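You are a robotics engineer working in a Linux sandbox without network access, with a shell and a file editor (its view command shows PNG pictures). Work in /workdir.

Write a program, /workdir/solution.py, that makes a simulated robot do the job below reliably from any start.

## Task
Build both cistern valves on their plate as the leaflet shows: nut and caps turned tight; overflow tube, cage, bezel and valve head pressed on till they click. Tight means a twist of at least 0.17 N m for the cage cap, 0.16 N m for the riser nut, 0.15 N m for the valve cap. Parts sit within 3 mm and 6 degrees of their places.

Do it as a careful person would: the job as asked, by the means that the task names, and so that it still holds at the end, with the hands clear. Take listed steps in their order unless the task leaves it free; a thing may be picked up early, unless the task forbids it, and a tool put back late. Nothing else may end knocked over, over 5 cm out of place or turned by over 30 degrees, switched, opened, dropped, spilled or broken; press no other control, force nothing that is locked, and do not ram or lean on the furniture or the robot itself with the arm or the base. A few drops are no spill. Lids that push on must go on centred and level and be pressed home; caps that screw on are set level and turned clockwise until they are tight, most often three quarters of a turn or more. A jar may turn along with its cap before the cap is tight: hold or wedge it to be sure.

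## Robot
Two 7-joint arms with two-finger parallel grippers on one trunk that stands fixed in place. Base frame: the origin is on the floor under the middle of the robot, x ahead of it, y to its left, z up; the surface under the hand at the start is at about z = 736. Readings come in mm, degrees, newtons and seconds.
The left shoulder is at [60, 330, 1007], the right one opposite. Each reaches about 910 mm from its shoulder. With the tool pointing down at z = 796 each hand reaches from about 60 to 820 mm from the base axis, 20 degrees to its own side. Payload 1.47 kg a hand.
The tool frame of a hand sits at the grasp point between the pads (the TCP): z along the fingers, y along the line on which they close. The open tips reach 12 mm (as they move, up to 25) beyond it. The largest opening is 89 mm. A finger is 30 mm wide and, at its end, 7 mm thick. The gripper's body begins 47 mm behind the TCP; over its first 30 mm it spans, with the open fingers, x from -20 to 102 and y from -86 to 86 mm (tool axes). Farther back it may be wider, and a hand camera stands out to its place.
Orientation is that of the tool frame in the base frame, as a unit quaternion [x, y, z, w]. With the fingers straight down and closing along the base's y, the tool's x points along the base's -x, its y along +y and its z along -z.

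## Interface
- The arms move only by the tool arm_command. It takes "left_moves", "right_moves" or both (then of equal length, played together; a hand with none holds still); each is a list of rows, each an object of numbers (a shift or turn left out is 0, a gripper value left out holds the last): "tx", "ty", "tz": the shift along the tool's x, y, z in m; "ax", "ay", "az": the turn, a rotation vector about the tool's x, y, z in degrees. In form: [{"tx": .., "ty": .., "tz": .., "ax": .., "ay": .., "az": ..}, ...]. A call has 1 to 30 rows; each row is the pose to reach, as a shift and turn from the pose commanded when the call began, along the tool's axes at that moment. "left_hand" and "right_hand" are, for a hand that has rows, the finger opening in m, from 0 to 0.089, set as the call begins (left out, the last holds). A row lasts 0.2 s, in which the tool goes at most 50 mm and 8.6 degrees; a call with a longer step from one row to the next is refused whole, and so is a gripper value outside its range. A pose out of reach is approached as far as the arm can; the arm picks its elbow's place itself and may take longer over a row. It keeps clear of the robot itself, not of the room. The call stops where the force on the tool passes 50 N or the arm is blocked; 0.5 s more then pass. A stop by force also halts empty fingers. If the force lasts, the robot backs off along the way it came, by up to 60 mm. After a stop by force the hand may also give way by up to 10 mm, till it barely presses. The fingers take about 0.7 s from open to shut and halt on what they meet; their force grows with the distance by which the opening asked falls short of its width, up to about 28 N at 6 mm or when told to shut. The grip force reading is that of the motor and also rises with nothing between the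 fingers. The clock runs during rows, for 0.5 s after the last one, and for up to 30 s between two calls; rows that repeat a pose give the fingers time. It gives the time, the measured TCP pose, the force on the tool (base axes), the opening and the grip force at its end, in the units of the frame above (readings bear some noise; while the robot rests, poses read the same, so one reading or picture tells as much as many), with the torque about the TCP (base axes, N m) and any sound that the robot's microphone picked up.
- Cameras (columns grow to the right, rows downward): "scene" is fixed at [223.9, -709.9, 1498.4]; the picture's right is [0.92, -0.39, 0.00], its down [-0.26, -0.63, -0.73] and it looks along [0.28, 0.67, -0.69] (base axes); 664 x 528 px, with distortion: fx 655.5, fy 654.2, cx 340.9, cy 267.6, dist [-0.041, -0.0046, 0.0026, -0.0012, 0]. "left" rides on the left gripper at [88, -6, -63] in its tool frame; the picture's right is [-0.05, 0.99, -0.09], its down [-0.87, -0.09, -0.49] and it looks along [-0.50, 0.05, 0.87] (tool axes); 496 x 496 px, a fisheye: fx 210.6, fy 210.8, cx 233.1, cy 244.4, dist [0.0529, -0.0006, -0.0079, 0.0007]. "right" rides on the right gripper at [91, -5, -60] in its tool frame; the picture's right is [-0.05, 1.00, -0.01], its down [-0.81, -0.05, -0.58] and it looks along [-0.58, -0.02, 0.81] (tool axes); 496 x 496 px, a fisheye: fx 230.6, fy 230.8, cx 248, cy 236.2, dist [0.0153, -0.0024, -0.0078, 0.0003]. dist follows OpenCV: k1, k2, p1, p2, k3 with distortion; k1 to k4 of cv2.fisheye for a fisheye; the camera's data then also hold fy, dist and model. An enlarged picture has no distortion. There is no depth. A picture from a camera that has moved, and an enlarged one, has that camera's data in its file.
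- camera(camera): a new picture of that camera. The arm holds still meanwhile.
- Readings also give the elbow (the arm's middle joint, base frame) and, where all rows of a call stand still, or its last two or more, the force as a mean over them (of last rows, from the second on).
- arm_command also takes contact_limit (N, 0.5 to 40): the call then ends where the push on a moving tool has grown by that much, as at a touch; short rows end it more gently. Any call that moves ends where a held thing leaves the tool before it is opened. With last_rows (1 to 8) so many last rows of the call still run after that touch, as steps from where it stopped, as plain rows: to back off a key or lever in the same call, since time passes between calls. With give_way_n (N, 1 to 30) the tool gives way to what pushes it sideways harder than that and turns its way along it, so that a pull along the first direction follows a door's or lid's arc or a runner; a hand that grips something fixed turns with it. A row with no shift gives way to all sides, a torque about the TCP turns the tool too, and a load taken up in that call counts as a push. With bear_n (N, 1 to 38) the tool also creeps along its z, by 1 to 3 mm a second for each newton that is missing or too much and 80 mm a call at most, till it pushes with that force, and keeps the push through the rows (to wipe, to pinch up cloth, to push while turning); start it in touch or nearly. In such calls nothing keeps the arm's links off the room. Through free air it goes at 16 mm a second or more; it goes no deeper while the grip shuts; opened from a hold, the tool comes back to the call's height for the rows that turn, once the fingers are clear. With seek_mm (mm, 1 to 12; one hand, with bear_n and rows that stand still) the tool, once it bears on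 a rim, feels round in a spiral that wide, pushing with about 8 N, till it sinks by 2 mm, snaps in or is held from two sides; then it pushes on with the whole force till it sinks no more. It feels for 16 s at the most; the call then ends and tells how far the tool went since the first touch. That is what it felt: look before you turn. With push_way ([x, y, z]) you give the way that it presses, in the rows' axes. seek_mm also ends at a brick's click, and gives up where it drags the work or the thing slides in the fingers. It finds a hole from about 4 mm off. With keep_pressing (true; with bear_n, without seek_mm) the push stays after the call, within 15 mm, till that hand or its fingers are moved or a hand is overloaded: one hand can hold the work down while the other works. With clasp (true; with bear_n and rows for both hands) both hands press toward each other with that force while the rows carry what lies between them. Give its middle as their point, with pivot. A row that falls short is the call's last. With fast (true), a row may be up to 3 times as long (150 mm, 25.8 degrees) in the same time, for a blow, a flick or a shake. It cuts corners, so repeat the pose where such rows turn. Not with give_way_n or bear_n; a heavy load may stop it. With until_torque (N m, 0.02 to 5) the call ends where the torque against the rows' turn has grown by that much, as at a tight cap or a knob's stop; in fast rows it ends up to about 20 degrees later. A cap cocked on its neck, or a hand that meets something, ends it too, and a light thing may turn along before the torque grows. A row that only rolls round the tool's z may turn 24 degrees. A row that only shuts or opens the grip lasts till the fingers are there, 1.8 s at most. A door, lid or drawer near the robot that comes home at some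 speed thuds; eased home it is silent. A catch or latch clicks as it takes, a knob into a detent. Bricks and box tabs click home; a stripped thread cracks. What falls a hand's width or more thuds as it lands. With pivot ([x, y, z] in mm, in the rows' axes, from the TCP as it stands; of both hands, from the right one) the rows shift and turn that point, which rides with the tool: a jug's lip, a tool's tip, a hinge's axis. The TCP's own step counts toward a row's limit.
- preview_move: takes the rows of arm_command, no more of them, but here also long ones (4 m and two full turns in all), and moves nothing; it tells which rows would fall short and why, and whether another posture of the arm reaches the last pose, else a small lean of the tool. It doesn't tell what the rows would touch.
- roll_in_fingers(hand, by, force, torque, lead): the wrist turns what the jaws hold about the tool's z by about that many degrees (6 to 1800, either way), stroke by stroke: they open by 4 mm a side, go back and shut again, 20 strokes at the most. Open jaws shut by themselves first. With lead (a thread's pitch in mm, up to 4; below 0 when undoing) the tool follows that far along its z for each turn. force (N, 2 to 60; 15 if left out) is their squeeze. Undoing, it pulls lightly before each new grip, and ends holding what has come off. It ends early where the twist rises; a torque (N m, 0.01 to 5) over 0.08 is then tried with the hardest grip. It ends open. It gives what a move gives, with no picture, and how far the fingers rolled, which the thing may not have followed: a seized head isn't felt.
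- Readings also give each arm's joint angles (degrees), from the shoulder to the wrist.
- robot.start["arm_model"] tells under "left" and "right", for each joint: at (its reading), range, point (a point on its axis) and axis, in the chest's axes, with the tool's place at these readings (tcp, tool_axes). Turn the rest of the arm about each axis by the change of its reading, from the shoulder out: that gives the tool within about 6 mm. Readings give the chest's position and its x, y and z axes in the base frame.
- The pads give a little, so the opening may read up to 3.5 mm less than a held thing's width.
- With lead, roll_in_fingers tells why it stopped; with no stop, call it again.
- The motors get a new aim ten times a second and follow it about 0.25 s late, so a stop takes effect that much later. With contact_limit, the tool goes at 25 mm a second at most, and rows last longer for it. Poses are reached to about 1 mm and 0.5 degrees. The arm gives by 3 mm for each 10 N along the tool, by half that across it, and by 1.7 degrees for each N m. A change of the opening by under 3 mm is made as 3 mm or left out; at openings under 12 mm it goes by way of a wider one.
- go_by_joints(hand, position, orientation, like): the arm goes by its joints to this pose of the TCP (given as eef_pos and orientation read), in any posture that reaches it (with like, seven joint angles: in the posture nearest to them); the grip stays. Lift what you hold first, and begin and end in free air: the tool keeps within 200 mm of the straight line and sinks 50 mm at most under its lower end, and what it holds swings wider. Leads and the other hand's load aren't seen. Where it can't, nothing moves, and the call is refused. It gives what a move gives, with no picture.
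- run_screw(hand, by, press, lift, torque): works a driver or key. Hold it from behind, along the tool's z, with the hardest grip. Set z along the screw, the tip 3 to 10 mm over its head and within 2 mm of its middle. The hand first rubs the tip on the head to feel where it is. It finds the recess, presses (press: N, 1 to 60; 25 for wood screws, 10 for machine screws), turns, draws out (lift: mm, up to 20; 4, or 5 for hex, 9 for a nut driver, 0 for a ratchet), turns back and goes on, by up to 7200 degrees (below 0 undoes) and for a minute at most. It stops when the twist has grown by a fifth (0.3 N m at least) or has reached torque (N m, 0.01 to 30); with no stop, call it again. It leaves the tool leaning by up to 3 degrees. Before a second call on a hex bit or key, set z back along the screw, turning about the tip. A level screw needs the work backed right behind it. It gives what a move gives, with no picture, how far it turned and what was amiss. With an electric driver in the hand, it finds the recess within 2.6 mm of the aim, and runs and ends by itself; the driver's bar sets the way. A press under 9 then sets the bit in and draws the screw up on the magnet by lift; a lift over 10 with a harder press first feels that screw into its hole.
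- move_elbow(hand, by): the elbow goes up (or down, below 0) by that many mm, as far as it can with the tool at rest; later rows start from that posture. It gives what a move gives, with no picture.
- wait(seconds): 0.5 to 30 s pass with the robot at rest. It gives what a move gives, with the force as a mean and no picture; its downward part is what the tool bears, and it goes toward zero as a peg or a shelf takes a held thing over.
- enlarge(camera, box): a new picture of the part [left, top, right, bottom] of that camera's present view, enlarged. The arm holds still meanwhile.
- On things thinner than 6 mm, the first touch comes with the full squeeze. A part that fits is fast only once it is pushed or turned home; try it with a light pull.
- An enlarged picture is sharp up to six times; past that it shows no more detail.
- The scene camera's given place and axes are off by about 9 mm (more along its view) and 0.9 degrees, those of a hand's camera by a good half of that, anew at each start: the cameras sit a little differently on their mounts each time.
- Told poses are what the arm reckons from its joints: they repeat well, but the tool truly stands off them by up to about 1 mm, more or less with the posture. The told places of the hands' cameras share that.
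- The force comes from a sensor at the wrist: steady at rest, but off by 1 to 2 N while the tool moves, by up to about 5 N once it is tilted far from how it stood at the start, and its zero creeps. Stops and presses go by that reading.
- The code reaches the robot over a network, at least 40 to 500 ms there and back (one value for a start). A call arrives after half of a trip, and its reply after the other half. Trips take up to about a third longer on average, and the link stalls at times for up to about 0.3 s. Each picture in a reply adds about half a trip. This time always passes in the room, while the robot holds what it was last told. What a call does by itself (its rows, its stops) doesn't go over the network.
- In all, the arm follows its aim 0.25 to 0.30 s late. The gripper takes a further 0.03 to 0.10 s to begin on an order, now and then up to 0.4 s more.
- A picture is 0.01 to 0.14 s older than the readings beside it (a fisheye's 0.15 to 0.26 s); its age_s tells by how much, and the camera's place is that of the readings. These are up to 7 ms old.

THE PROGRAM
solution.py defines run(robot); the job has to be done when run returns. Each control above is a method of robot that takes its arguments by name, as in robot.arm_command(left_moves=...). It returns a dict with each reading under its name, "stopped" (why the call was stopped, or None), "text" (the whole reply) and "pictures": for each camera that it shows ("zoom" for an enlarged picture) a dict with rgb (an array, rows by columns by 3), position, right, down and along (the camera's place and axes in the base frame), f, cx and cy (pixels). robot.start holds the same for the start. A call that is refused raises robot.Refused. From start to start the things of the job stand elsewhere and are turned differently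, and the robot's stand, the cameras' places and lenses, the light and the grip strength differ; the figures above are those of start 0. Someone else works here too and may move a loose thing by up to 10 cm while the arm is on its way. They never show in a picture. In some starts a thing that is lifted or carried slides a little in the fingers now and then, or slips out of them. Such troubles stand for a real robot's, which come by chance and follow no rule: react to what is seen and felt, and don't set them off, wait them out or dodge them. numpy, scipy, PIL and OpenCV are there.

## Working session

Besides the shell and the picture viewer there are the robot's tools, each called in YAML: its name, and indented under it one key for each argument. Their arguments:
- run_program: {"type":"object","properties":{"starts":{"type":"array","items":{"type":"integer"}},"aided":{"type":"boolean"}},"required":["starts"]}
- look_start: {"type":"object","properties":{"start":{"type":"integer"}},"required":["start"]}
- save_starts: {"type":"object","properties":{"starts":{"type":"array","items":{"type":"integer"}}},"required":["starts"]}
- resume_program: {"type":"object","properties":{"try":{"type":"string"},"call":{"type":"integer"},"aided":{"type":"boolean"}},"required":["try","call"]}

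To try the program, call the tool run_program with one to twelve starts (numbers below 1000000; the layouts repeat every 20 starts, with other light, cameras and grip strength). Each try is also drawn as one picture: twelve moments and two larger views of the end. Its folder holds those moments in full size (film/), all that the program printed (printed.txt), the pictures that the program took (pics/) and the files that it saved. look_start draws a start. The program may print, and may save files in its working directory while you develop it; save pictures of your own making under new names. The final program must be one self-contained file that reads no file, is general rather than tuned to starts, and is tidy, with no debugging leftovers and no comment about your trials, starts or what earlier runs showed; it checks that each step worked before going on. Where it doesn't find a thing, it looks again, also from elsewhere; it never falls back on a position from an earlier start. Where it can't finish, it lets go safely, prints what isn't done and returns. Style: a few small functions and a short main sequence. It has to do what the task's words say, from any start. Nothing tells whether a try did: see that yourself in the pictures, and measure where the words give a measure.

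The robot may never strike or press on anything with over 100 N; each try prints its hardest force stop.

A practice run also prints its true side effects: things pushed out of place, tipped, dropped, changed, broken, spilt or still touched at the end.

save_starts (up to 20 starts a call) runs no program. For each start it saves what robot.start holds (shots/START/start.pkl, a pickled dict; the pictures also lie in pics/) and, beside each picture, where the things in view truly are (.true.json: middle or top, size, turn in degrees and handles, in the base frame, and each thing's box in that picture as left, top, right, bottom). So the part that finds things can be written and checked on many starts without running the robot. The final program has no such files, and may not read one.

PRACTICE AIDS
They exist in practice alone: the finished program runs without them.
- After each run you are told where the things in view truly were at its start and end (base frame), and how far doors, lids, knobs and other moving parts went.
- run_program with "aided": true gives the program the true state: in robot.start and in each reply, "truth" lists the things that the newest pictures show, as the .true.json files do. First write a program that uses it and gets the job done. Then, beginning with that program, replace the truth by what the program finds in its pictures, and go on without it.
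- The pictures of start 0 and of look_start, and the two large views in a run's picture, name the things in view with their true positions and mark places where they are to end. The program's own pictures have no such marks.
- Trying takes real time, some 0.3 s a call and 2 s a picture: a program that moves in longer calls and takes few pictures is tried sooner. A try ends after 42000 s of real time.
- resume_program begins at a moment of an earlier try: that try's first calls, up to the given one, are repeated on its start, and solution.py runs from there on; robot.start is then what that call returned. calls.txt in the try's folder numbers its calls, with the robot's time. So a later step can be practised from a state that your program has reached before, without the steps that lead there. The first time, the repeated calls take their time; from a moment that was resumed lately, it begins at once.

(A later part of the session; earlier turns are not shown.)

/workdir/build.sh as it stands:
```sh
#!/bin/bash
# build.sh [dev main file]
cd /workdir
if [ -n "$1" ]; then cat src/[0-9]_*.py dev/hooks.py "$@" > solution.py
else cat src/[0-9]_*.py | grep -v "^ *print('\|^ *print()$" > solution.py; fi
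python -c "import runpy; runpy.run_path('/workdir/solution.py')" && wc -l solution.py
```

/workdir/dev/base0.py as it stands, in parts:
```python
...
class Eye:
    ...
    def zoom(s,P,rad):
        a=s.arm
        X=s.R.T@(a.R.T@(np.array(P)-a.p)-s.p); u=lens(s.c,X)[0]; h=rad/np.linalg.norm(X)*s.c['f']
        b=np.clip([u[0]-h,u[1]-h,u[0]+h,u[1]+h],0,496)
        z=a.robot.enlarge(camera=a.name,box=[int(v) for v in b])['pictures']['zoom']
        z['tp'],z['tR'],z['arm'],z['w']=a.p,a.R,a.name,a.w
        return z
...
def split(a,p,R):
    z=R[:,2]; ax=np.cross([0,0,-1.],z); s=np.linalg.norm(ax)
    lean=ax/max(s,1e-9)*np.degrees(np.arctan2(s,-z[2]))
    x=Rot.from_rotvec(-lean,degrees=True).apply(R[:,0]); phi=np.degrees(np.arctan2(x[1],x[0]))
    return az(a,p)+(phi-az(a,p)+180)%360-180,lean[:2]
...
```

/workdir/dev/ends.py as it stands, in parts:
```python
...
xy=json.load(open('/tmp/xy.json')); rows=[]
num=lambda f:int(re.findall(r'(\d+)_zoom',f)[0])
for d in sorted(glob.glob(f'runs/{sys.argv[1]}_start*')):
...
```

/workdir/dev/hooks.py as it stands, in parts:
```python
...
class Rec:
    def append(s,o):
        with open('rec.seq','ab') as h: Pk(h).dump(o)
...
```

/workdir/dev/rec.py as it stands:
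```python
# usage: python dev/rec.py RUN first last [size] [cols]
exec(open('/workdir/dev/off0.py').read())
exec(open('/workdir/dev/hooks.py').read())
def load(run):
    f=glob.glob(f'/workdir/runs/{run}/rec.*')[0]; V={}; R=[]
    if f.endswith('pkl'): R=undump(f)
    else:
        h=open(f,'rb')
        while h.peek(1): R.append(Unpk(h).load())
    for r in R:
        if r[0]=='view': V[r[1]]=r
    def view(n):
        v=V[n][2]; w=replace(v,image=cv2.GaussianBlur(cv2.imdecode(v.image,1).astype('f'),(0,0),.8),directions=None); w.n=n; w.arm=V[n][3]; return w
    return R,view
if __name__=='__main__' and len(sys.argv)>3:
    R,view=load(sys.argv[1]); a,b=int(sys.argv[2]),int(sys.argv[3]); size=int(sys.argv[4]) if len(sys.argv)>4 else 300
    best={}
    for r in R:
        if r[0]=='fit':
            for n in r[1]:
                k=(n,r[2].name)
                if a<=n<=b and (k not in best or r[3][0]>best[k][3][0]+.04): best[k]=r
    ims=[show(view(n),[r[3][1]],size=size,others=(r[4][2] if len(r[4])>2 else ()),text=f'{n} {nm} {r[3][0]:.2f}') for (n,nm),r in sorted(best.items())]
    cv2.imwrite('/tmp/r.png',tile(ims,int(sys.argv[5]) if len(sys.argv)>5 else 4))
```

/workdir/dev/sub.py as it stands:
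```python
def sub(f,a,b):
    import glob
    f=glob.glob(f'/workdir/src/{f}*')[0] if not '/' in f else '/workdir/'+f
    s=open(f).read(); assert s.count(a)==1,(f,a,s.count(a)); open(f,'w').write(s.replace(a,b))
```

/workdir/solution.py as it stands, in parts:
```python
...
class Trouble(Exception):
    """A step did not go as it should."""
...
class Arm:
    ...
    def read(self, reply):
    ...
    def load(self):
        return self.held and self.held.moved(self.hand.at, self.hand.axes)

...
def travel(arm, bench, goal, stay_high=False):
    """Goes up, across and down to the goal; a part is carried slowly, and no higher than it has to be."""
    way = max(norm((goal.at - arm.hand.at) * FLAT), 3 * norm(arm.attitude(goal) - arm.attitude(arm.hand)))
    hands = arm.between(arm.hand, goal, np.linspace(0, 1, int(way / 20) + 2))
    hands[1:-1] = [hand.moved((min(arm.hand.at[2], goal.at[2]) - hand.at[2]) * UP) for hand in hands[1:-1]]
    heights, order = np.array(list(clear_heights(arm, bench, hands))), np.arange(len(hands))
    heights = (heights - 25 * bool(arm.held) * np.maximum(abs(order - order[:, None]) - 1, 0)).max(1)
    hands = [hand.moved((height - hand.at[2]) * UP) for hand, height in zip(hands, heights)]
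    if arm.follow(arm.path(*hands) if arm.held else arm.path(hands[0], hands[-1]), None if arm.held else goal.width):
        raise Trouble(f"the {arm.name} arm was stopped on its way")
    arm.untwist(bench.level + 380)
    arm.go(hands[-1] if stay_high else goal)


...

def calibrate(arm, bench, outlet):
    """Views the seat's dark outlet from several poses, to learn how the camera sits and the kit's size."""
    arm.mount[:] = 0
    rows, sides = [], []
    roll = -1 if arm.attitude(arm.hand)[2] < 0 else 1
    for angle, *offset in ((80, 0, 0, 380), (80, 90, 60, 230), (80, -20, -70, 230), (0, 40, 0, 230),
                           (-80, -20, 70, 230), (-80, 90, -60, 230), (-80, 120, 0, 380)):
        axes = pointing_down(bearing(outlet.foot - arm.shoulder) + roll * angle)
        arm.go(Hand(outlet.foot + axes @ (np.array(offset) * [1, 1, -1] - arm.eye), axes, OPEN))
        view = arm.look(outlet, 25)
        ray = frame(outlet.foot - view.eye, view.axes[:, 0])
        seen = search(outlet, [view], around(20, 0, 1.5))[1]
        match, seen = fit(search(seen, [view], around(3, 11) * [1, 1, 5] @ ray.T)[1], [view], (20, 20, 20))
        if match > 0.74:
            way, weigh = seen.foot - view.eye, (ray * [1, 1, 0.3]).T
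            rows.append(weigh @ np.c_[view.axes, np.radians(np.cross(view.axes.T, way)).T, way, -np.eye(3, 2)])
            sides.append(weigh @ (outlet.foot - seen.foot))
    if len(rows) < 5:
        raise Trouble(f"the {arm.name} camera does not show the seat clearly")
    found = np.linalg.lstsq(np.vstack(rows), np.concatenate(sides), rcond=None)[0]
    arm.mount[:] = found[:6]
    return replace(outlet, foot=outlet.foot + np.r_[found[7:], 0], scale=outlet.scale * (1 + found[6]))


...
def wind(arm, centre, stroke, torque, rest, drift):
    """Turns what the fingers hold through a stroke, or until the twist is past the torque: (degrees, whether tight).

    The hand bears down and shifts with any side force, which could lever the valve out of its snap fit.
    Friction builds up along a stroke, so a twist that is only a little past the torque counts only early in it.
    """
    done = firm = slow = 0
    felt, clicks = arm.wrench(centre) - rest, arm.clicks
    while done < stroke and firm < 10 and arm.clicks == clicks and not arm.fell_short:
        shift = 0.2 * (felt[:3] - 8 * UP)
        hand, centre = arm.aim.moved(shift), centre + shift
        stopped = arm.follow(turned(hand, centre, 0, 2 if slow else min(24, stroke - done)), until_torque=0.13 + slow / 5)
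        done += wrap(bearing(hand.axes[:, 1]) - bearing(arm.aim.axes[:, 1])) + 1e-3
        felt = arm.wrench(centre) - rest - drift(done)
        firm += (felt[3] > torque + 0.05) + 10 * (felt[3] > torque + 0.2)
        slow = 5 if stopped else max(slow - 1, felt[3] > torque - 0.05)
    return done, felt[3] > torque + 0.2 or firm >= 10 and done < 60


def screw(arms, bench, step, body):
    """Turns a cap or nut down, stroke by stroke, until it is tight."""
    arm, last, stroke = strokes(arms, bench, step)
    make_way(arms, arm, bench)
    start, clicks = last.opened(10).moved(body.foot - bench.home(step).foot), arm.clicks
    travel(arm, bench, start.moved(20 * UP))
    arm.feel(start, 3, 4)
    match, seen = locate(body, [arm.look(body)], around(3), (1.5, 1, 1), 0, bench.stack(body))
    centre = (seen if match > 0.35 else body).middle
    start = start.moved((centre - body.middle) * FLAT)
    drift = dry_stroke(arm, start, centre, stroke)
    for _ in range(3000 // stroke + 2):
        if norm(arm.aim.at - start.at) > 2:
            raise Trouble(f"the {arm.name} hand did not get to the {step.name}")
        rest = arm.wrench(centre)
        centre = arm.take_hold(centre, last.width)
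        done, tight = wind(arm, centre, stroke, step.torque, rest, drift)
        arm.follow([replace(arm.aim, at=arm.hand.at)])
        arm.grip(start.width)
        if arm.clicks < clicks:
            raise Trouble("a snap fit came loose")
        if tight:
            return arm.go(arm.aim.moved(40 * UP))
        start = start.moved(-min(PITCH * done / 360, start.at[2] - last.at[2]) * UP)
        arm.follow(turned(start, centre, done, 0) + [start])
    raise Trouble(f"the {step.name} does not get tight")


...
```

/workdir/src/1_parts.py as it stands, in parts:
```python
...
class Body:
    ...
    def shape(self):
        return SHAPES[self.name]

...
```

View /tmp/l.png

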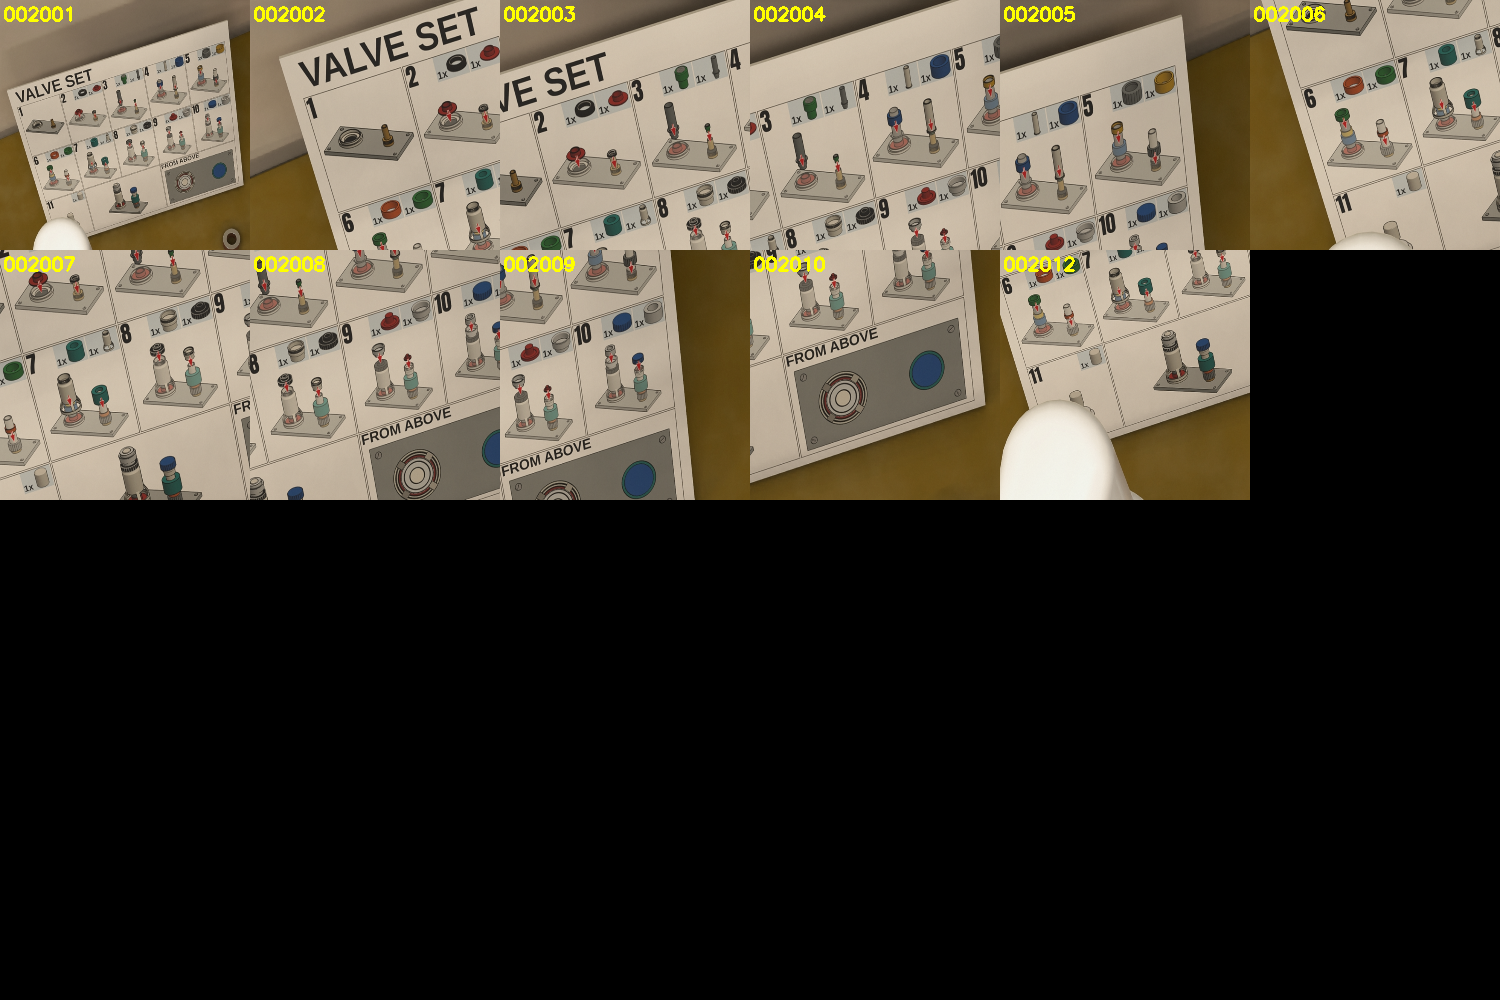

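```bash
cd /workdir && cat > dev/leaf.py <<'E'
import cv2,glob,re,numpy as np
ref=cv2.imread('runs/002_start9/pics/001_zoom.png'); k=ref.shape[1]/250,ref.shape[0]/250
W,H=800,560
c=np.float32([[7,90],[228,20],[243,185],[62,250]])*np.float32(k)
ref=cv2.warpPerspective(ref,cv2.getPerspectiveTransform(c,np.float32([[0,0],[W,0],[W,H],[0,H]])),(W,H),flags=cv2.INTER_CUBIC)
sift=cv2.SIFT_create(contrastThreshold=0.02); KP,DS=[],[]
for sx,sy in ((1,1),(1,.7),(1,.5),(.7,1),(.5,1)):
    kp,ds=sift.detectAndCompute(cv2.resize(ref,None,fx=sx,fy=sy,interpolation=cv2.INTER_AREA),None); KP.append(np.float32([p.pt for p in kp])/[sx,sy]); DS.append(ds)
bf=cv2.BFMatcher(); runs={}
for d in sorted(glob.glob('runs/07[79]_*')+glob.glob('runs/08[02]_*')): runs[int(d.split('start')[1])%20]=d
out=[]
for L,d in sorted(runs.items()):
    acc=np.zeros((H,W,3)); wt=np.zeros((H,W))
    fs=[f for f in glob.glob(d+'/pics/*zoom.png') if int(re.findall(r'(\d+)_zoom',f)[0])<125]+[d+'/pics/000_scene.png']
    for f in fs:
        im=cv2.imread(f)
        if 'scene' in f: im=cv2.resize(im,None,fx=2,fy=2,interpolation=cv2.INTER_CUBIC)
        kp,ds=sift.detectAndCompute(im,None)
        if len(kp)<120: continue
        a,b=[],[]
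        for P,D in zip(KP,DS):
            for m,n in bf.knnMatch(ds,D,2):
                if m.distance<.75*n.distance: a.append(kp[m.queryIdx].pt); b.append(P[m.trainIdx])
        if len(a)<20: continue
        Hm,inl=cv2.findHomography(np.float32(a),np.float32(b),cv2.RANSAC,4)
        n=0 if Hm is None else len({tuple(np.round(np.array(p)/8)) for p,i in zip(b,inl) if i})
        if n<18: continue
        w=cv2.warpPerspective(np.ones(im.shape[:2]),Hm,(W,H),flags=0)*(1 if 'scene' in f else n); m=w>wt
        acc[m]=cv2.warpPerspective(im,Hm,(W,H),borderMode=1)[m]; wt[m]=w[m]
    acc=np.clip(acc*200/max(1,np.percentile(acc,90)),0,255).astype('u1')[50:400]
    out.append(cv2.putText(cv2.resize(acc,(500,220),interpolation=cv2.INTER_AREA),d.split('start')[1],(20,22),0,.7,(0,0,255),2))
out+=[0*out[0]]*(20-len(out))
cv2.imwrite('/tmp/l.png',np.vstack([np.hstack(out[i:i+4]) for i in range(0,20,4)]))
E
python dev/leaf.py
```

```text
(no output)
```

View /tmp/l.png

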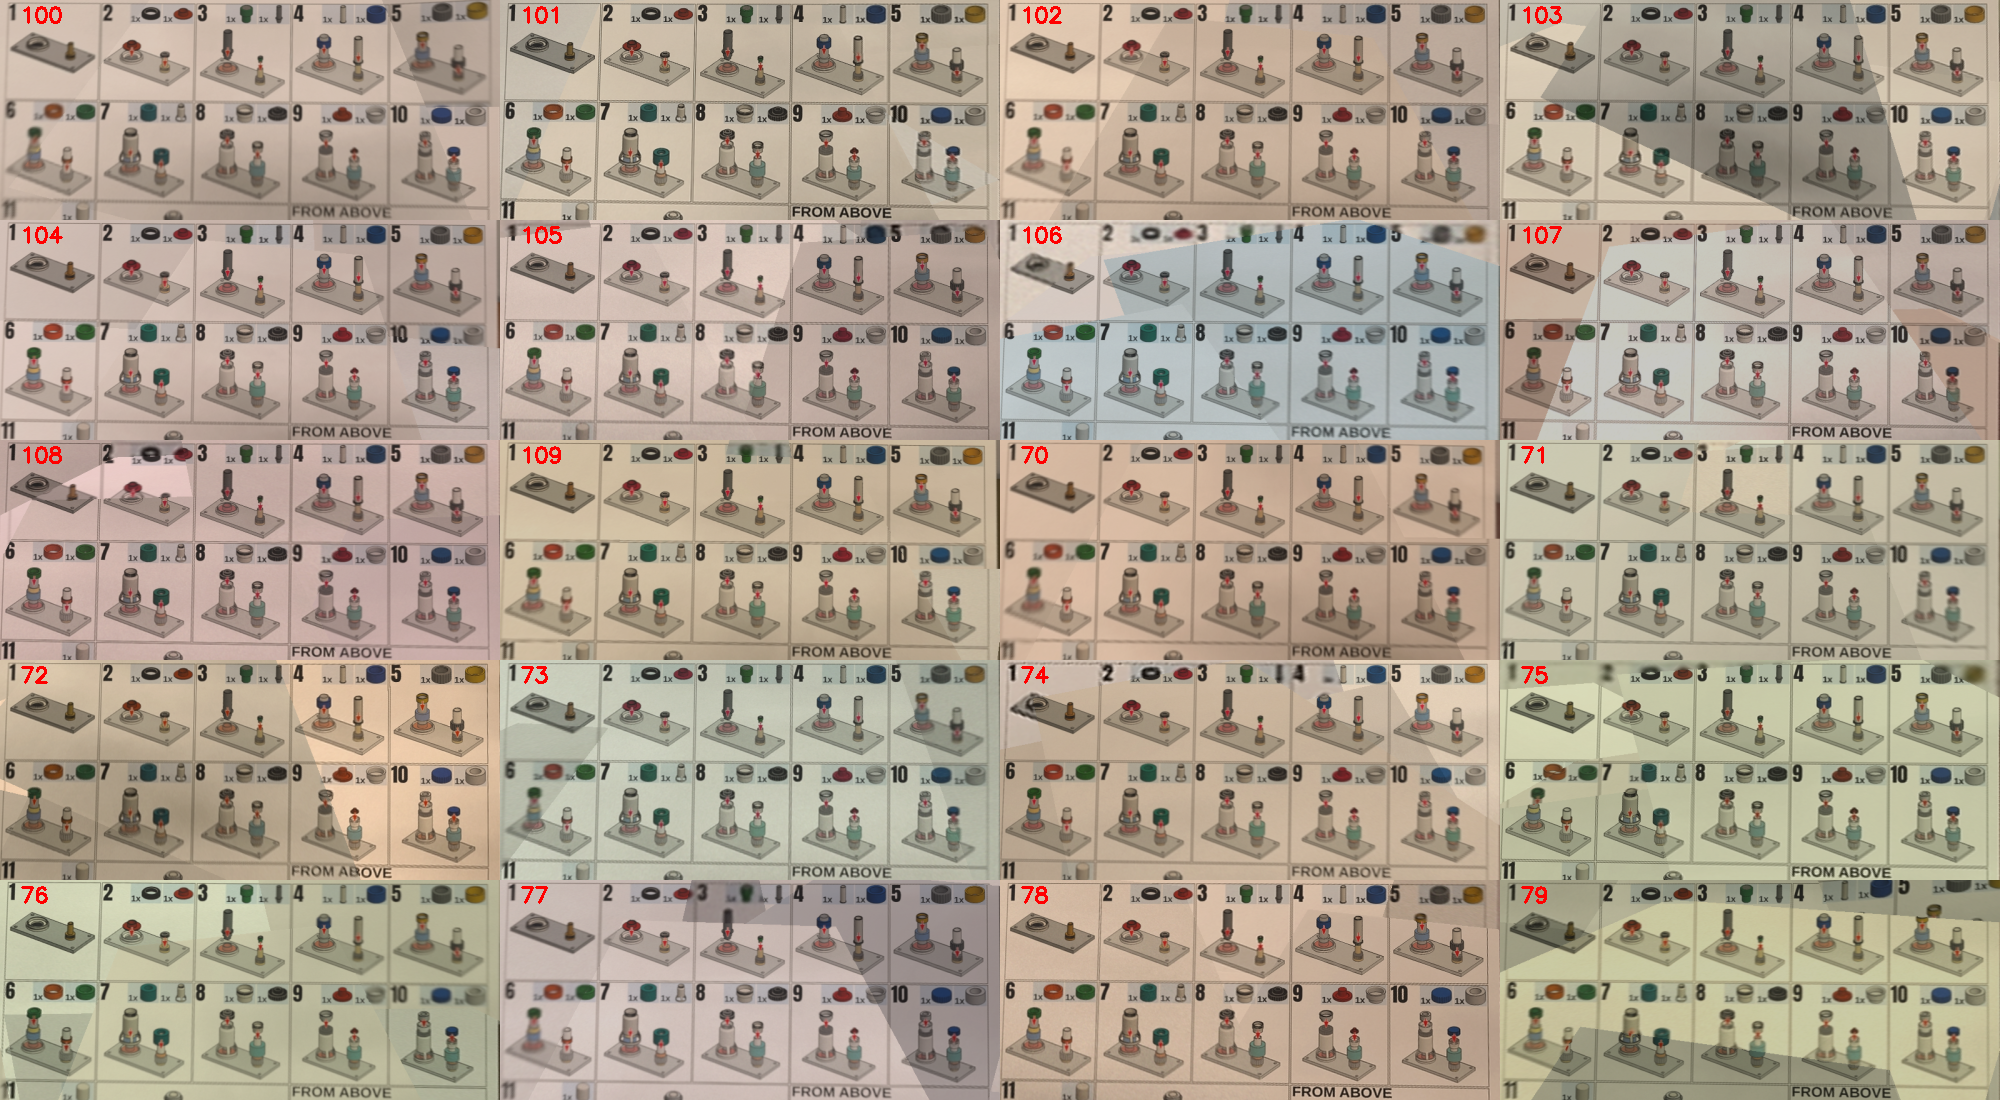

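```bash
cd /workdir && python - <<'E'
exec(open('/workdir/dev/sub.py').read())
sub('5_','def calibrate(arm, bench, outlet):','def calibrate(arm, outlet):')
sub('5_','calibrate(arm, bench, outlet)','calibrate(arm, outlet)')
sub('5_','''raise Trouble(f"the {arm.name} arm was stopped on its way")''','''raise Trouble(f"the {arm.name} arm, on its way, {arm.reply['stopped']}")''')
sub('7_','''"""Turns what the fingers hold through a stroke, or until the twist is past the torque: (degrees, whether tight).''','''"""Turns what the fingers hold through a stroke, or until it is tight: (degrees, the twist if tight, else 0).''')
sub('7_','''    return done, felt[3] > torque + 0.2 or firm >= 10 and done < 60''','''    return done, felt[3] * (felt[3] > torque + 0.2 or firm >= 10 and done < 60)''')
sub('7_','''        done, tight = wind(''','''        done, twist = wind(''')
sub('7_','''        if tight:
''','''        if twist:
            print(f"The {step.name} is tight at {twist:.2f} N m.")
''')
E
./build.sh && diff solution.py runs/082_start100/solution.py
```

```text
1656 solution.py
973c973
<         raise Trouble(f"the {arm.name} arm, on its way, {arm.reply['stopped']}")
---
>         raise Trouble(f"the {arm.name} arm was stopped on its way")
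1006c1006
< def calibrate(arm, outlet):
---
> def calibrate(arm, bench, outlet):
1056c1056
<         seen = calibrate(arm, outlet)
---
>         seen = calibrate(arm, bench, outlet)
1492c1492
<     """Turns what the fingers hold through a stroke, or until it is tight: (degrees, the twist if tight, else 0).
---
>     """Turns what the fingers hold through a stroke, or until the twist is past the torque: (degrees, whether tight).
1507c1507
<     return done, felt[3] * (felt[3] > torque + 0.2 or firm >= 10 and done < 60)
---
>     return done, felt[3] > torque + 0.2 or firm >= 10 and done < 60
1526c1526
<         done, twist = wind(arm, centre, stroke, step.torque, rest, drift)
---
>         done, tight = wind(arm, centre, stroke, step.torque, rest, drift)
1531,1532c1531
<         if twist:
<             print(f"The {step.name} is tight at {twist:.2f} N m.")
---
>         if tight:
```

run_program:
  starts: [110,111,112,113,114,115,116,117,118,119]

```text
start 110: the program ran to its end; ended at 2318 s after 1547 calls; force stops 0; side effects: none; picture: runs/083_start110/film.png
truly, at the start (base frame, mm): outlet seal middle [563.0, 167.0, 742.0], turned 16.0 degrees; half flush float middle [370.0, -270.0, 746.0], turned -14.0 degrees; float spacer middle [404.0, 110.0, 742.0], turned -101.0 degrees; full flush float middle [354.0, -52.0, 742.0], turned -44.0 degrees; ring button middle [300.0, -243.0, 745.0], turned -81.0 degrees; centre button middle [248.0, -513.0, 747.0], turned 99.0 degrees; cone washer middle [427.0, 31.0, 738.0], turned -43.0 degrees; grit filter middle [523.0, -202.0, 744.0], turned -166.0 degrees; riser pipe middle [248.0, -281.0, 778.0], turned -99.0 degrees; float stop middle [318.0, 106.0, 740.0], turned -136.0 degrees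; fill float middle [268.0, -386.0, 754.0], turned 114.0 degrees; diaphragm middle [561.0, -481.0, 741.0], turned -126.0 degrees; overflow tube middle [376.0, 282.0, 750.0], turned 138.0 degrees; valve cage middle [709.0, 197.0, 766.0], turned 41.0 degrees; cage cap middle [607.0, -36.0, 746.0], turned 145.0 degrees; button bezel middle [324.0, -139.0, 748.0], turned -134.0 degrees
truly, at the end (base frame, mm): outlet seal middle [470.0, -64.0, 759.0], turned -90.0 degrees; half flush float middle [470.0, -64.0, 797.0], turned 16.0 degrees; float spacer middle [469.0, -64.0, 817.0], turned -117.0 degrees; full flush float middle [470.0, -64.0, 834.0], turned -44.0 degrees; ring button middle [471.0, -62.0, 896.0], turned -97.0 degrees; centre button middle [470.0, -62.0, 898.0], turned -170.0 degrees; cone washer middle [459.0, -185.0, 766.0], turned -3.0 degrees; grit filter middle [459.0, -184.0, 799.0], turned -166.0 degrees; riser pipe middle [458.0, -185.0, 814.0], turned -83.0 degrees; float stop middle [458.0, -185.0, 784.0], turned -152.0 degrees; fill float middle [458.0, -185.0, 810.0], turned -141.0 degrees; diaphragm middle [458.0, -185.0, 871.0], turned -81.0 degrees; overflow tube middle [470.0, -64.0, 807.0], turned 31.0 degrees; valve cage middle [470.0, -63.0, 810.0], turned -17.0 degrees; cage cap middle [470.0, -63.0, 869.0], turned 71.0 degrees; button bezel middle [470.0, -63.0, 886.0], turned -164.0 degrees
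The riser nut is tight at 0.37 N m.
The cage cap is tight at 0.56 N m.
The valve cap is tight at 0.62 N m.

start 111: the program ran to its end; ended at 2369 s after 1665 calls; force stops 0; side effects: none; picture: runs/083_start111/film.png
truly, at the start (base frame, mm): outlet seal middle [624.0, -248.0, 743.0], turned 52.0 degrees; half flush float middle [734.0, -292.0, 747.0], turned -180.0 degrees; float spacer middle [481.0, -298.0, 743.0], turned 149.0 degrees; full flush float middle [721.0, 165.0, 742.0], turned -80.0 degrees; ring button middle [483.0, 307.0, 746.0], turned 101.0 degrees; centre button middle [693.0, 300.0, 747.0], turned -57.0 degrees; cone washer middle [516.0, -39.0, 738.0], turned 32.0 degrees; grit filter middle [700.0, -51.0, 745.0], turned 26.0 degrees; riser pipe middle [741.0, -115.0, 780.0], turned -112.0 degrees; float stop middle [435.0, -379.0, 741.0], turned -82.0 degrees; fill float middle [416.0, -446.0, 754.0], turned 95.0 degrees; diaphragm middle [812.0, 395.0, 742.0], turned 98.0 degrees; overflow tube middle [505.0, 31.0, 751.0], turned 131.0 degrees; valve cage middle [889.0, 180.0, 768.0], turned -78.0 degrees; cage cap middle [567.0, 233.0, 746.0], turned -138.0 degrees; button bezel middle [527.0, -96.0, 748.0], turned -168.0 degrees
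truly, at the end (base frame, mm): outlet seal middle [637.0, -27.0, 760.0], turned 7.0 degrees; half flush float middle [637.0, -27.0, 799.0], turned -104.0 degrees; float spacer middle [637.0, -27.0, 821.0], turned 164.0 degrees; full flush float middle [637.0, -27.0, 838.0], turned -82.0 degrees; ring button middle [637.0, -28.0, 903.0], turned 26.0 degrees; centre button middle [637.0, -28.0, 904.0], turned -104.0 degrees; cone washer middle [624.0, -154.0, 767.0], turned -79.0 degrees; grit filter middle [623.0, -154.0, 802.0], turned 41.0 degrees; riser pipe middle [623.0, -154.0, 817.0], turned -132.0 degrees; float stop middle [623.0, -155.0, 786.0], turned -127.0 degrees; fill float middle [623.0, -155.0, 813.0], turned -145.0 degrees; overflow tube middle [637.0, -27.0, 810.0], turned 113.0 degrees; valve cage middle [637.0, -28.0, 813.0], turned -82.0 degrees; cage cap middle [637.0, -28.0, 875.0], turned 148.0 degrees; button bezel middle [637.0, -28.0, 892.0], turned 52.0 degrees; riser nut middle [623.0, -155.0, 767.0], turned 35.0 degrees
The riser nut is tight at 0.46 N m.
The cage cap is tight at 0.46 N m.
The valve cap is tight at 0.41 N m.

start 112: the program ran to its end; ended at 2142 s after 1619 calls; force stops 0; side effects: none; picture: runs/083_start112/film.png
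truly, at the start (base frame, mm): outlet seal middle [634.0, 477.0, 749.0], turned -86.0 degrees; half flush float middle [628.0, -197.0, 753.0], turned -120.0 degrees; float spacer middle [289.0, 360.0, 749.0], turned 113.0 degrees; full flush float middle [661.0, -356.0, 749.0], turned -156.0 degrees; ring button middle [413.0, 517.0, 752.0], turned -15.0 degrees; centre button middle [436.0, 387.0, 753.0], turned -49.0 degrees; cone washer middle [388.0, -163.0, 744.0], turned 155.0 degrees; grit filter middle [523.0, -306.0, 751.0], turned 47.0 degrees; riser pipe middle [325.0, -23.0, 785.0], turned 18.0 degrees; float stop middle [315.0, -190.0, 747.0], turned -161.0 degrees; fill float middle [502.0, 330.0, 760.0], turned -168.0 degrees; diaphragm middle [310.0, 22.0, 748.0], turned 179.0 degrees; overflow tube middle [295.0, 492.0, 757.0], turned 127.0 degrees; valve cage middle [605.0, 340.0, 799.0], turned -89.0 degrees; cage cap middle [737.0, -214.0, 752.0], turned -20.0 degrees; button bezel middle [351.0, -291.0, 755.0], turned 166.0 degrees
truly, at the end (base frame, mm): outlet seal middle [469.0, 85.0, 766.0], turned -131.0 degrees; half flush float middle [469.0, 85.0, 804.0], turned -30.0 degrees; float spacer middle [469.0, 85.0, 825.0], turned 36.0 degrees; full flush float middle [469.0, 84.0, 842.0], turned -111.0 degrees; ring button middle [469.0, 84.0, 905.0], turned -74.0 degrees; centre button middle [470.0, 84.0, 906.0], turned -91.0 degrees; cone washer middle [481.0, -40.0, 773.0], turned 173.0 degrees; grit filter middle [481.0, -40.0, 806.0], turned 77.0 degrees; riser pipe middle [481.0, -40.0, 821.0], turned -2.0 degrees; float stop middle [481.0, -40.0, 791.0], turned 171.0 degrees; fill float middle [481.0, -40.0, 818.0], turned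 -153.0 degrees; diaphragm middle [480.0, -40.0, 880.0], turned -169.0 degrees; overflow tube middle [469.0, 85.0, 815.0], turned 163.0 degrees; valve cage middle [469.0, 84.0, 818.0], turned -135.0 degrees; cage cap middle [469.0, 84.0, 877.0], turned 38.0 degrees; button bezel middle [469.0, 84.0, 894.0], turned -58.0 degrees
The riser nut is tight at 0.47 N m.
The cage cap is tight at 0.55 N m.
At the button bezel: the right arm, on its way, stopped in row 5 (right hand): the held thing left the tool; the commanded pose is now the measured one.
The valve cap is tight at 0.67 N m.

start 113: the program ran to its end; ended at 2157 s after 1680 calls; force stops 0; side effects: none; picture: runs/083_start113/film.png
truly, at the start (base frame, mm): outlet seal middle [427.0, 210.0, 750.0], turned 156.0 degrees; half flush float middle [562.0, 496.0, 753.0], turned 74.0 degrees; float spacer middle [595.0, 549.0, 750.0], turned 18.0 degrees; full flush float middle [394.0, 396.0, 750.0], turned -87.0 degrees; ring button middle [448.0, -235.0, 752.0], turned -2.0 degrees; centre button middle [311.0, 474.0, 754.0], turned 88.0 degrees; cone washer middle [442.0, 18.0, 745.0], turned -168.0 degrees; grit filter middle [608.0, 220.0, 752.0], turned 37.0 degrees; riser pipe middle [590.0, -111.0, 786.0], turned -3.0 degrees; float stop middle [412.0, -104.0, 748.0], turned 103.0 degrees; fill float middle [499.0, -130.0, 761.0], turned -16.0 degrees; diaphragm middle [424.0, 324.0, 749.0], turned -123.0 degrees; overflow tube middle [672.0, 97.0, 758.0], turned 14.0 degrees; valve cage middle [715.0, 470.0, 774.0], turned 47.0 degrees; cage cap middle [667.0, -242.0, 753.0], turned 68.0 degrees; button bezel middle [536.0, 333.0, 755.0], turned 133.0 degrees
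truly, at the end (base frame, mm): outlet seal middle [550.0, 166.0, 767.0], turned 106.0 degrees; half flush float middle [551.0, 166.0, 805.0], turned 14.0 degrees; float spacer middle [551.0, 165.0, 826.0], turned -87.0 degrees; full flush float middle [551.0, 165.0, 843.0], turned -71.0 degrees; ring button middle [551.0, 165.0, 905.0], turned 42.0 degrees; centre button middle [550.0, 164.0, 907.0], turned 42.0 degrees; cone washer middle [565.0, 42.0, 773.0], turned -161.0 degrees; grit filter middle [565.0, 43.0, 807.0], turned 23.0 degrees; riser pipe middle [564.0, 42.0, 822.0], turned 17.0 degrees; float stop middle [564.0, 42.0, 792.0], turned 149.0 degrees; fill float middle [565.0, 42.0, 818.0], turned -1.0 degrees; diaphragm middle [565.0, 42.0, 880.0], turned -153.0 degrees; overflow tube middle [550.0, 166.0, 815.0], turned -177.0 degrees; valve cage middle [551.0, 165.0, 818.0], turned 64.0 degrees; cage cap middle [551.0, 165.0, 878.0], turned -101.0 degrees; button bezel middle [551.0, 165.0, 895.0], turned 118.0 degrees
At the outlet seal: the outlet seal is not where it was.
At the grit filter: the grit filter is not on its valve.
The riser nut is tight at 0.59 N m.
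The cage cap is tight at 0.41 N m.
The valve cap is tight at 0.43 N m.

start 114: the program ran to its end; ended at 2135 s after 1546 calls; force stops 0; side effects: none; picture: runs/083_start114/film.png
truly, at the start (base frame, mm): outlet seal middle [602.0, -147.0, 756.0], turned 71.0 degrees; half flush float middle [595.0, 196.0, 760.0], turned 45.0 degrees; float spacer middle [420.0, -262.0, 756.0], turned -125.0 degrees; full flush float middle [318.0, -292.0, 756.0], turned -40.0 degrees; ring button middle [340.0, -110.0, 759.0], turned -8.0 degrees; centre button middle [551.0, -267.0, 761.0], turned 164.0 degrees; cone washer middle [441.0, -98.0, 752.0], turned 80.0 degrees; grit filter middle [288.0, -457.0, 758.0], turned -88.0 degrees; riser pipe middle [617.0, -345.0, 793.0], turned -54.0 degrees; float stop middle [503.0, 65.0, 754.0], turned 92.0 degrees; fill float middle [309.0, -361.0, 768.0], turned 166.0 degrees; diaphragm middle [511.0, 243.0, 755.0], turned 114.0 degrees; overflow tube middle [442.0, 260.0, 764.0], turned 180.0 degrees; valve cage middle [512.0, 429.0, 781.0], turned 24.0 degrees; cage cap middle [360.0, 337.0, 760.0], turned 123.0 degrees; button bezel middle [408.0, -561.0, 762.0], turned -133.0 degrees
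truly, at the end (base frame, mm): outlet seal middle [519.0, -40.0, 773.0], turned 103.0 degrees; half flush float middle [519.0, -41.0, 812.0], turned 15.0 degrees; float spacer middle [519.0, -41.0, 832.0], turned 175.0 degrees; full flush float middle [519.0, -41.0, 849.0], turned -86.0 degrees; ring button middle [519.0, -40.0, 912.0], turned -24.0 degrees; centre button middle [520.0, -40.0, 913.0], turned -93.0 degrees; cone washer middle [509.0, -163.0, 780.0], turned 84.0 degrees; grit filter middle [508.0, -164.0, 814.0], turned 17.0 degrees; riser pipe middle [509.0, -163.0, 829.0], turned -38.0 degrees; float stop middle [509.0, -164.0, 798.0], turned 49.0 degrees; fill float middle [508.0, -163.0, 825.0], turned -58.0 degrees; diaphragm middle [509.0, -164.0, 886.0], turned 69.0 degrees; overflow tube middle [519.0, -40.0, 822.0], turned 43.0 degrees; valve cage middle [519.0, -40.0, 825.0], turned 119.0 degrees; cage cap middle [519.0, -40.0, 885.0], turned -177.0 degrees; button bezel middle [519.0, -40.0, 901.0], turned -56.0 degrees
At the riser nut: the riser nut is not where it was.
The riser nut is tight at 0.58 N m.
The cage cap is tight at 0.53 N m.
The valve cap is tight at 0.37 N m.

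start 115: the program ran to its end; ended at 1307 s after 845 calls; force stops 0; side effects: none; picture: runs/083_start115/film.png
truly, at the start (base frame, mm): outlet seal middle [568.0, -288.0, 756.0], turned -83.0 degrees; half flush float middle [690.0, 582.0, 760.0], turned 0.0 degrees; float spacer middle [437.0, -20.0, 756.0], turned 2.0 degrees; full flush float middle [421.0, 110.0, 756.0], turned 158.0 degrees; ring button middle [484.0, 356.0, 759.0], turned 59.0 degrees; centre button middle [793.0, 349.0, 760.0], turned 55.0 degrees; cone washer middle [520.0, -213.0, 751.0], turned 30.0 degrees; grit filter middle [617.0, -133.0, 758.0], turned 69.0 degrees; riser pipe middle [737.0, -199.0, 793.0], turned -159.0 degrees; float stop middle [453.0, -366.0, 754.0], turned 150.0 degrees; fill float middle [710.0, 108.0, 767.0], turned 175.0 degrees; diaphragm middle [774.0, 5.0, 755.0], turned 5.0 degrees; overflow tube middle [441.0, 459.0, 764.0], turned -120.0 degrees; valve cage middle [849.0, 507.0, 781.0], turned -27.0 degrees; cage cap middle [500.0, 86.0, 759.0], turned -157.0 degrees; button bezel middle [605.0, 349.0, 762.0], turned 22.0 degrees
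truly, at the end (base frame, mm): outlet seal middle [610.0, 154.0, 773.0], turned -34.0 degrees; half flush float middle [690.0, 582.0, 760.0], turned 0.0 degrees; float spacer middle [437.0, -20.0, 756.0], turned 2.0 degrees; full flush float middle [421.0, 110.0, 756.0], turned 158.0 degrees; ring button middle [470.0, 395.0, 759.0], turned 40.0 degrees; centre button middle [793.0, 349.0, 760.0], turned 55.0 degrees; cone washer middle [611.0, 26.0, 780.0], turned 111.0 degrees; grit filter middle [611.0, 26.0, 815.0], turned 67.0 degrees; riser pipe middle [737.0, -199.0, 793.0], turned -159.0 degrees; float stop middle [453.0, -366.0, 754.0], turned 150.0 degrees; fill float middle [710.0, 108.0, 767.0], turned 175.0 degrees; diaphragm middle [774.0, 5.0, 755.0], turned 5.0 degrees; overflow tube middle [483.0, 364.0, 764.0], turned 117.0 degrees; valve cage middle [849.0, 507.0, 781.0], turned -27.0 degrees; cage cap middle [500.0, 86.0, 759.0], turned -157.0 degrees; button bezel middle [605.0, 349.0, 762.0], turned 22.0 degrees
At the grit filter: the grit filter is not where it was.
At the overflow tube: the left arm, on its way, stopped in row 21 (left hand): the held thing left the tool; the commanded pose is now the measured one.
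At the overflow tube: the overflow tube is not where it was.
At the overflow tube: the overflow tube is nowhere to be seen.
At the overflow tube: the overflow tube is nowhere to be seen.
At the overflow tube: the overflow tube is nowhere to be seen.
At the overflow tube: the overflow tube is nowhere to be seen.
At the overflow tube: the overflow tube is nowhere to be seen.
Stopped: the overflow tube could not be fitted. Not fitted: overflow tube, riser pipe, half flush float, riser nut, float spacer, float stop, full flush float, fill float, valve cage, valve head, cage cap, diaphragm, button bezel, valve cap, ring button, centre button

start 116: the program ran to its end; ended at 2194 s after 1611 calls; force stops 0; side effects: none; picture: runs/083_start116/film.png
truly, at the start (base frame, mm): outlet seal middle [450.0, -374.0, 747.0], turned -167.0 degrees; half flush float middle [461.0, -79.0, 751.0], turned -86.0 degrees; float spacer middle [575.0, -367.0, 747.0], turned 110.0 degrees; full flush float middle [430.0, -267.0, 747.0], turned 47.0 degrees; ring button middle [435.0, 138.0, 750.0], turned 47.0 degrees; centre button middle [550.0, -498.0, 752.0], turned -42.0 degrees; cone washer middle [720.0, -257.0, 741.0], turned 89.0 degrees; grit filter middle [455.0, 45.0, 749.0], turned -131.0 degrees; riser pipe middle [369.0, -208.0, 786.0], turned -118.0 degrees; float stop middle [644.0, -270.0, 745.0], turned -119.0 degrees; fill float middle [687.0, -68.0, 759.0], turned -148.0 degrees; diaphragm middle [475.0, 225.0, 746.0], turned -31.0 degrees; overflow tube middle [855.0, 237.0, 755.0], turned -34.0 degrees; valve cage middle [710.0, 194.0, 773.0], turned 88.0 degrees; cage cap middle [468.0, 371.0, 750.0], turned 28.0 degrees; button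 bezel middle [551.0, 248.0, 753.0], turned 105.0 degrees
truly, at the end (base frame, mm): outlet seal middle [570.0, -31.0, 765.0], turned -106.0 degrees; half flush float middle [570.0, -31.0, 807.0], turned 153.0 degrees; float spacer middle [570.0, -31.0, 830.0], turned 140.0 degrees; full flush float middle [570.0, -31.0, 848.0], turned 92.0 degrees; ring button middle [570.0, -30.0, 917.0], turned 47.0 degrees; centre button middle [570.0, -30.0, 919.0], turned 64.0 degrees; cone washer middle [558.0, -165.0, 773.0], turned -49.0 degrees; grit filter middle [557.0, -166.0, 809.0], turned -131.0 degrees; riser pipe middle [557.0, -166.0, 826.0], turned -119.0 degrees; float stop middle [556.0, -166.0, 793.0], turned -43.0 degrees; fill float middle [557.0, -166.0, 822.0], turned -73.0 degrees; diaphragm middle [557.0, -166.0, 889.0], turned -32.0 degrees; overflow tube middle [570.0, -31.0, 819.0], turned 4.0 degrees; valve cage middle [570.0, -31.0, 822.0], turned 33.0 degrees; cage cap middle [570.0, -31.0, 887.0], turned 91.0 degrees; button bezel middle [570.0, -31.0, 905.0], turned 46.0 degrees
The riser nut is tight at 0.56 N m.
The cage cap is tight at 0.64 N m.
The valve cap is tight at 0.51 N m.

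start 117: the program ran to its end; ended at 2517 s after 1906 calls; force stops 0; side effects: none; picture: runs/083_start117/film.png
truly, at the start (base frame, mm): outlet seal middle [506.0, 224.0, 759.0], turned -142.0 degrees; half flush float middle [403.0, -168.0, 763.0], turned 96.0 degrees; float spacer middle [325.0, 458.0, 759.0], turned 171.0 degrees; full flush float middle [404.0, 96.0, 759.0], turned 57.0 degrees; ring button middle [427.0, -49.0, 762.0], turned -150.0 degrees; centre button middle [683.0, 386.0, 764.0], turned 21.0 degrees; cone washer middle [538.0, -133.0, 754.0], turned 175.0 degrees; grit filter middle [516.0, -243.0, 761.0], turned 165.0 degrees; riser pipe middle [452.0, -259.0, 799.0], turned 37.0 degrees; float stop middle [610.0, -103.0, 757.0], turned 71.0 degrees; fill float middle [618.0, 68.0, 771.0], turned 131.0 degrees; diaphragm middle [460.0, -147.0, 758.0], turned -81.0 degrees; overflow tube middle [629.0, 321.0, 767.0], turned 115.0 degrees; valve cage middle [509.0, 373.0, 786.0], turned -152.0 degrees; cage cap middle [327.0, 325.0, 763.0], turned 127.0 degrees; button bezel middle [677.0, -214.0, 765.0], turned -66.0 degrees
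truly, at the end (base frame, mm): outlet seal middle [523.0, 113.0, 778.0], turned -82.0 degrees; half flush float middle [523.0, 114.0, 819.0], turned 109.0 degrees; float spacer middle [524.0, 114.0, 842.0], turned 110.0 degrees; full flush float middle [524.0, 114.0, 861.0], turned -76.0 degrees; ring button middle [524.0, 114.0, 929.0], turned 0.0 degrees; centre button middle [523.0, 114.0, 931.0], turned -10.0 degrees; cone washer middle [522.0, -21.0, 785.0], turned 105.0 degrees; grit filter middle [521.0, -21.0, 822.0], turned -165.0 degrees; riser pipe middle [521.0, -21.0, 838.0], turned 66.0 degrees; float stop middle [522.0, -21.0, 805.0], turned 146.0 degrees; fill float middle [522.0, -21.0, 834.0], turned 86.0 degrees; diaphragm middle [521.0, -21.0, 902.0], turned -50.0 degrees; overflow tube middle [523.0, 113.0, 831.0], turned 59.0 degrees; valve cage middle [523.0, 114.0, 834.0], turned 37.0 degrees; cage cap middle [523.0, 114.0, 899.0], turned 125.0 degrees; button bezel middle [523.0, 114.0, 918.0], turned 22.0 degrees
At the cone washer: the cone washer is not where it was.
The riser nut is tight at 0.36 N m.
The cage cap is tight at 0.66 N m.
The valve cap is tight at 0.38 N m.

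start 118: the program ran to its end; ended at 2878 s after 1656 calls; force stops 0; side effects: none; picture: runs/083_start118/film.png
truly, at the start (base frame, mm): outlet seal middle [748.0, -300.0, 746.0], turned -72.0 degrees; half flush float middle [759.0, 353.0, 750.0], turned -103.0 degrees; float spacer middle [513.0, 415.0, 745.0], turned 160.0 degrees; full flush float middle [381.0, -271.0, 745.0], turned -21.0 degrees; ring button middle [588.0, 376.0, 749.0], turned -23.0 degrees; centre button middle [389.0, 449.0, 750.0], turned -102.0 degrees; cone washer middle [675.0, -87.0, 740.0], turned 53.0 degrees; grit filter middle [409.0, -180.0, 748.0], turned -98.0 degrees; riser pipe middle [610.0, -195.0, 785.0], turned -42.0 degrees; float stop middle [417.0, 315.0, 743.0], turned -104.0 degrees; fill float middle [633.0, -11.0, 758.0], turned -29.0 degrees; diaphragm middle [629.0, 443.0, 744.0], turned -173.0 degrees; overflow tube middle [439.0, 69.0, 754.0], turned -171.0 degrees; valve cage middle [506.0, 315.0, 772.0], turned 76.0 degrees; cage cap middle [347.0, -91.0, 749.0], turned -101.0 degrees; button bezel middle [671.0, 88.0, 752.0], turned -118.0 degrees
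truly, at the end (base frame, mm): outlet seal middle [547.0, 109.0, 764.0], turned -29.0 degrees; half flush float middle [547.0, 108.0, 805.0], turned -133.0 degrees; float spacer middle [547.0, 109.0, 828.0], turned 40.0 degrees; full flush float middle [548.0, 109.0, 846.0], turned 8.0 degrees; ring button middle [547.0, 109.0, 914.0], turned -53.0 degrees; centre button middle [547.0, 109.0, 915.0], turned -147.0 degrees; cone washer middle [542.0, -25.0, 771.0], turned 141.0 degrees; grit filter middle [542.0, -25.0, 807.0], turned -98.0 degrees; riser pipe middle [542.0, -25.0, 824.0], turned -11.0 degrees; float stop middle [542.0, -25.0, 791.0], turned 90.0 degrees; fill float middle [542.0, -25.0, 820.0], turned -28.0 degrees; diaphragm middle [542.0, -25.0, 887.0], turned 100.0 degrees; overflow tube middle [547.0, 109.0, 817.0], turned 45.0 degrees; valve cage middle [547.0, 109.0, 820.0], turned 116.0 degrees; cage cap middle [547.0, 109.0, 884.0], turned -144.0 degrees; button bezel middle [547.0, 109.0, 902.0], turned -88.0 degrees
The riser nut is tight at 0.54 N m.
The cage cap is tight at 0.67 N m.
The valve cap is tight at 0.46 N m.

start 119: the program ran to its end; ended at 2201 s after 1683 calls; force stops 0; side effects: none; picture: runs/083_start119/film.png
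truly, at the start (base frame, mm): outlet seal middle [519.0, -384.0, 756.0], turned 39.0 degrees; half flush float middle [410.0, 368.0, 760.0], turned -173.0 degrees; float spacer middle [587.0, -293.0, 756.0], turned 140.0 degrees; full flush float middle [311.0, 397.0, 756.0], turned -23.0 degrees; ring button middle [417.0, -150.0, 759.0], turned 87.0 degrees; centre button middle [327.0, -159.0, 760.0], turned 0.0 degrees; cone washer middle [403.0, 69.0, 752.0], turned 158.0 degrees; grit filter middle [566.0, 48.0, 758.0], turned 110.0 degrees; riser pipe middle [557.0, 113.0, 791.0], turned -151.0 degrees; float stop middle [327.0, 143.0, 754.0], turned 4.0 degrees; fill float middle [356.0, -38.0, 767.0], turned 137.0 degrees; diaphragm middle [393.0, 470.0, 755.0], turned 66.0 degrees; overflow tube middle [474.0, 229.0, 768.0], turned 103.0 degrees; valve cage middle [291.0, 533.0, 780.0], turned -157.0 degrees; cage cap middle [610.0, 358.0, 759.0], turned 164.0 degrees; button bezel middle [645.0, -175.0, 762.0], turned -41.0 degrees
truly, at the end (base frame, mm): outlet seal middle [481.0, 133.0, 773.0], turned 81.0 degrees; half flush float middle [481.0, 133.0, 810.0], turned 142.0 degrees; float spacer middle [481.0, 134.0, 830.0], turned -175.0 degrees; full flush float middle [481.0, 133.0, 846.0], turned -67.0 degrees; ring button middle [481.0, 134.0, 907.0], turned 102.0 degrees; centre button middle [481.0, 134.0, 908.0], turned 12.0 degrees; cone washer middle [490.0, 14.0, 779.0], turned 131.0 degrees; grit filter middle [490.0, 13.0, 812.0], turned 155.0 degrees; riser pipe middle [490.0, 13.0, 826.0], turned -140.0 degrees; float stop middle [490.0, 13.0, 797.0], turned 5.0 degrees; fill float middle [490.0, 13.0, 823.0], turned 151.0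 degrees; diaphragm middle [489.0, 13.0, 883.0], turned 9.0 degrees; overflow tube middle [481.0, 133.0, 820.0], turned -54.0 degrees; valve cage middle [481.0, 133.0, 823.0], turned 28.0 degrees; cage cap middle [481.0, 133.0, 881.0], turned -138.0 degrees; button bezel middle [481.0, 133.0, 897.0], turned 18.0 degrees
The riser nut is tight at 0.48 N m.
At the valve cage: the left arm did not get where it should.
At the cage cap: a snap fit came loose.
The cage cap is tight at 0.44 N m.
The valve cap is tight at 0.45 N m.
```

```bash
cd /workdir && cp solution.py dev/final_083.py && cat dev/state.py | head -30; python - <<'E'
import glob,json,re,numpy as np,cv2
num=lambda f:int(re.findall(r'(\d+)_zoom',f)[0])
pics=sorted(glob.glob('runs/083_start115/pics/*_zoom.json'),key=num); p=np.array([480,370,760.]); out=[]
for f in pics:
    j=json.load(open(f)); v=p-j['position']; z=v@j['along']
    u=np.array([v@j['right'],v@j['down']])/z*j['f']+[j['cx'],j['cy']]
    if z>0 and (abs(u-248)<190).all(): out.append(f)
print([num(f) for f in out])
sel=[out[0],*[f for f in out if num(f)>330][:7]]
ims=[cv2.putText(cv2.resize(cv2.imread(f[:-4]+'png'),(400,400)),str(num(f)),(3,22),0,.7,(0,255,255),2) for f in sel]
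cv2.imwrite('/tmp/l.png',np.vstack([np.hstack(ims[:4]),np.hstack(ims[4:8])]))
E
```

```text
exec(open('/workdir/dev/rec.py').read())
import sys
def state(run,n):
    n,ds,bench=undump(f'/workdir/runs/{run}/state{n}.pkl'); arms=[]; bench.__dict__={**Bench().__dict__,**bench.__dict__}
    for d in ds:
        a=Arm.__new__(Arm); a.__dict__.update(d); a.reply={a.name+'_joint angles':[0]*7}; arms.append(a)
    return arms,bench
[13, 40, 99, 126, 327, 407, 435, 464, 494, 526, 563, 579, 604, 632, 661, 682, 714, 742, 767, 795, 824, 844, 872, 901]
```

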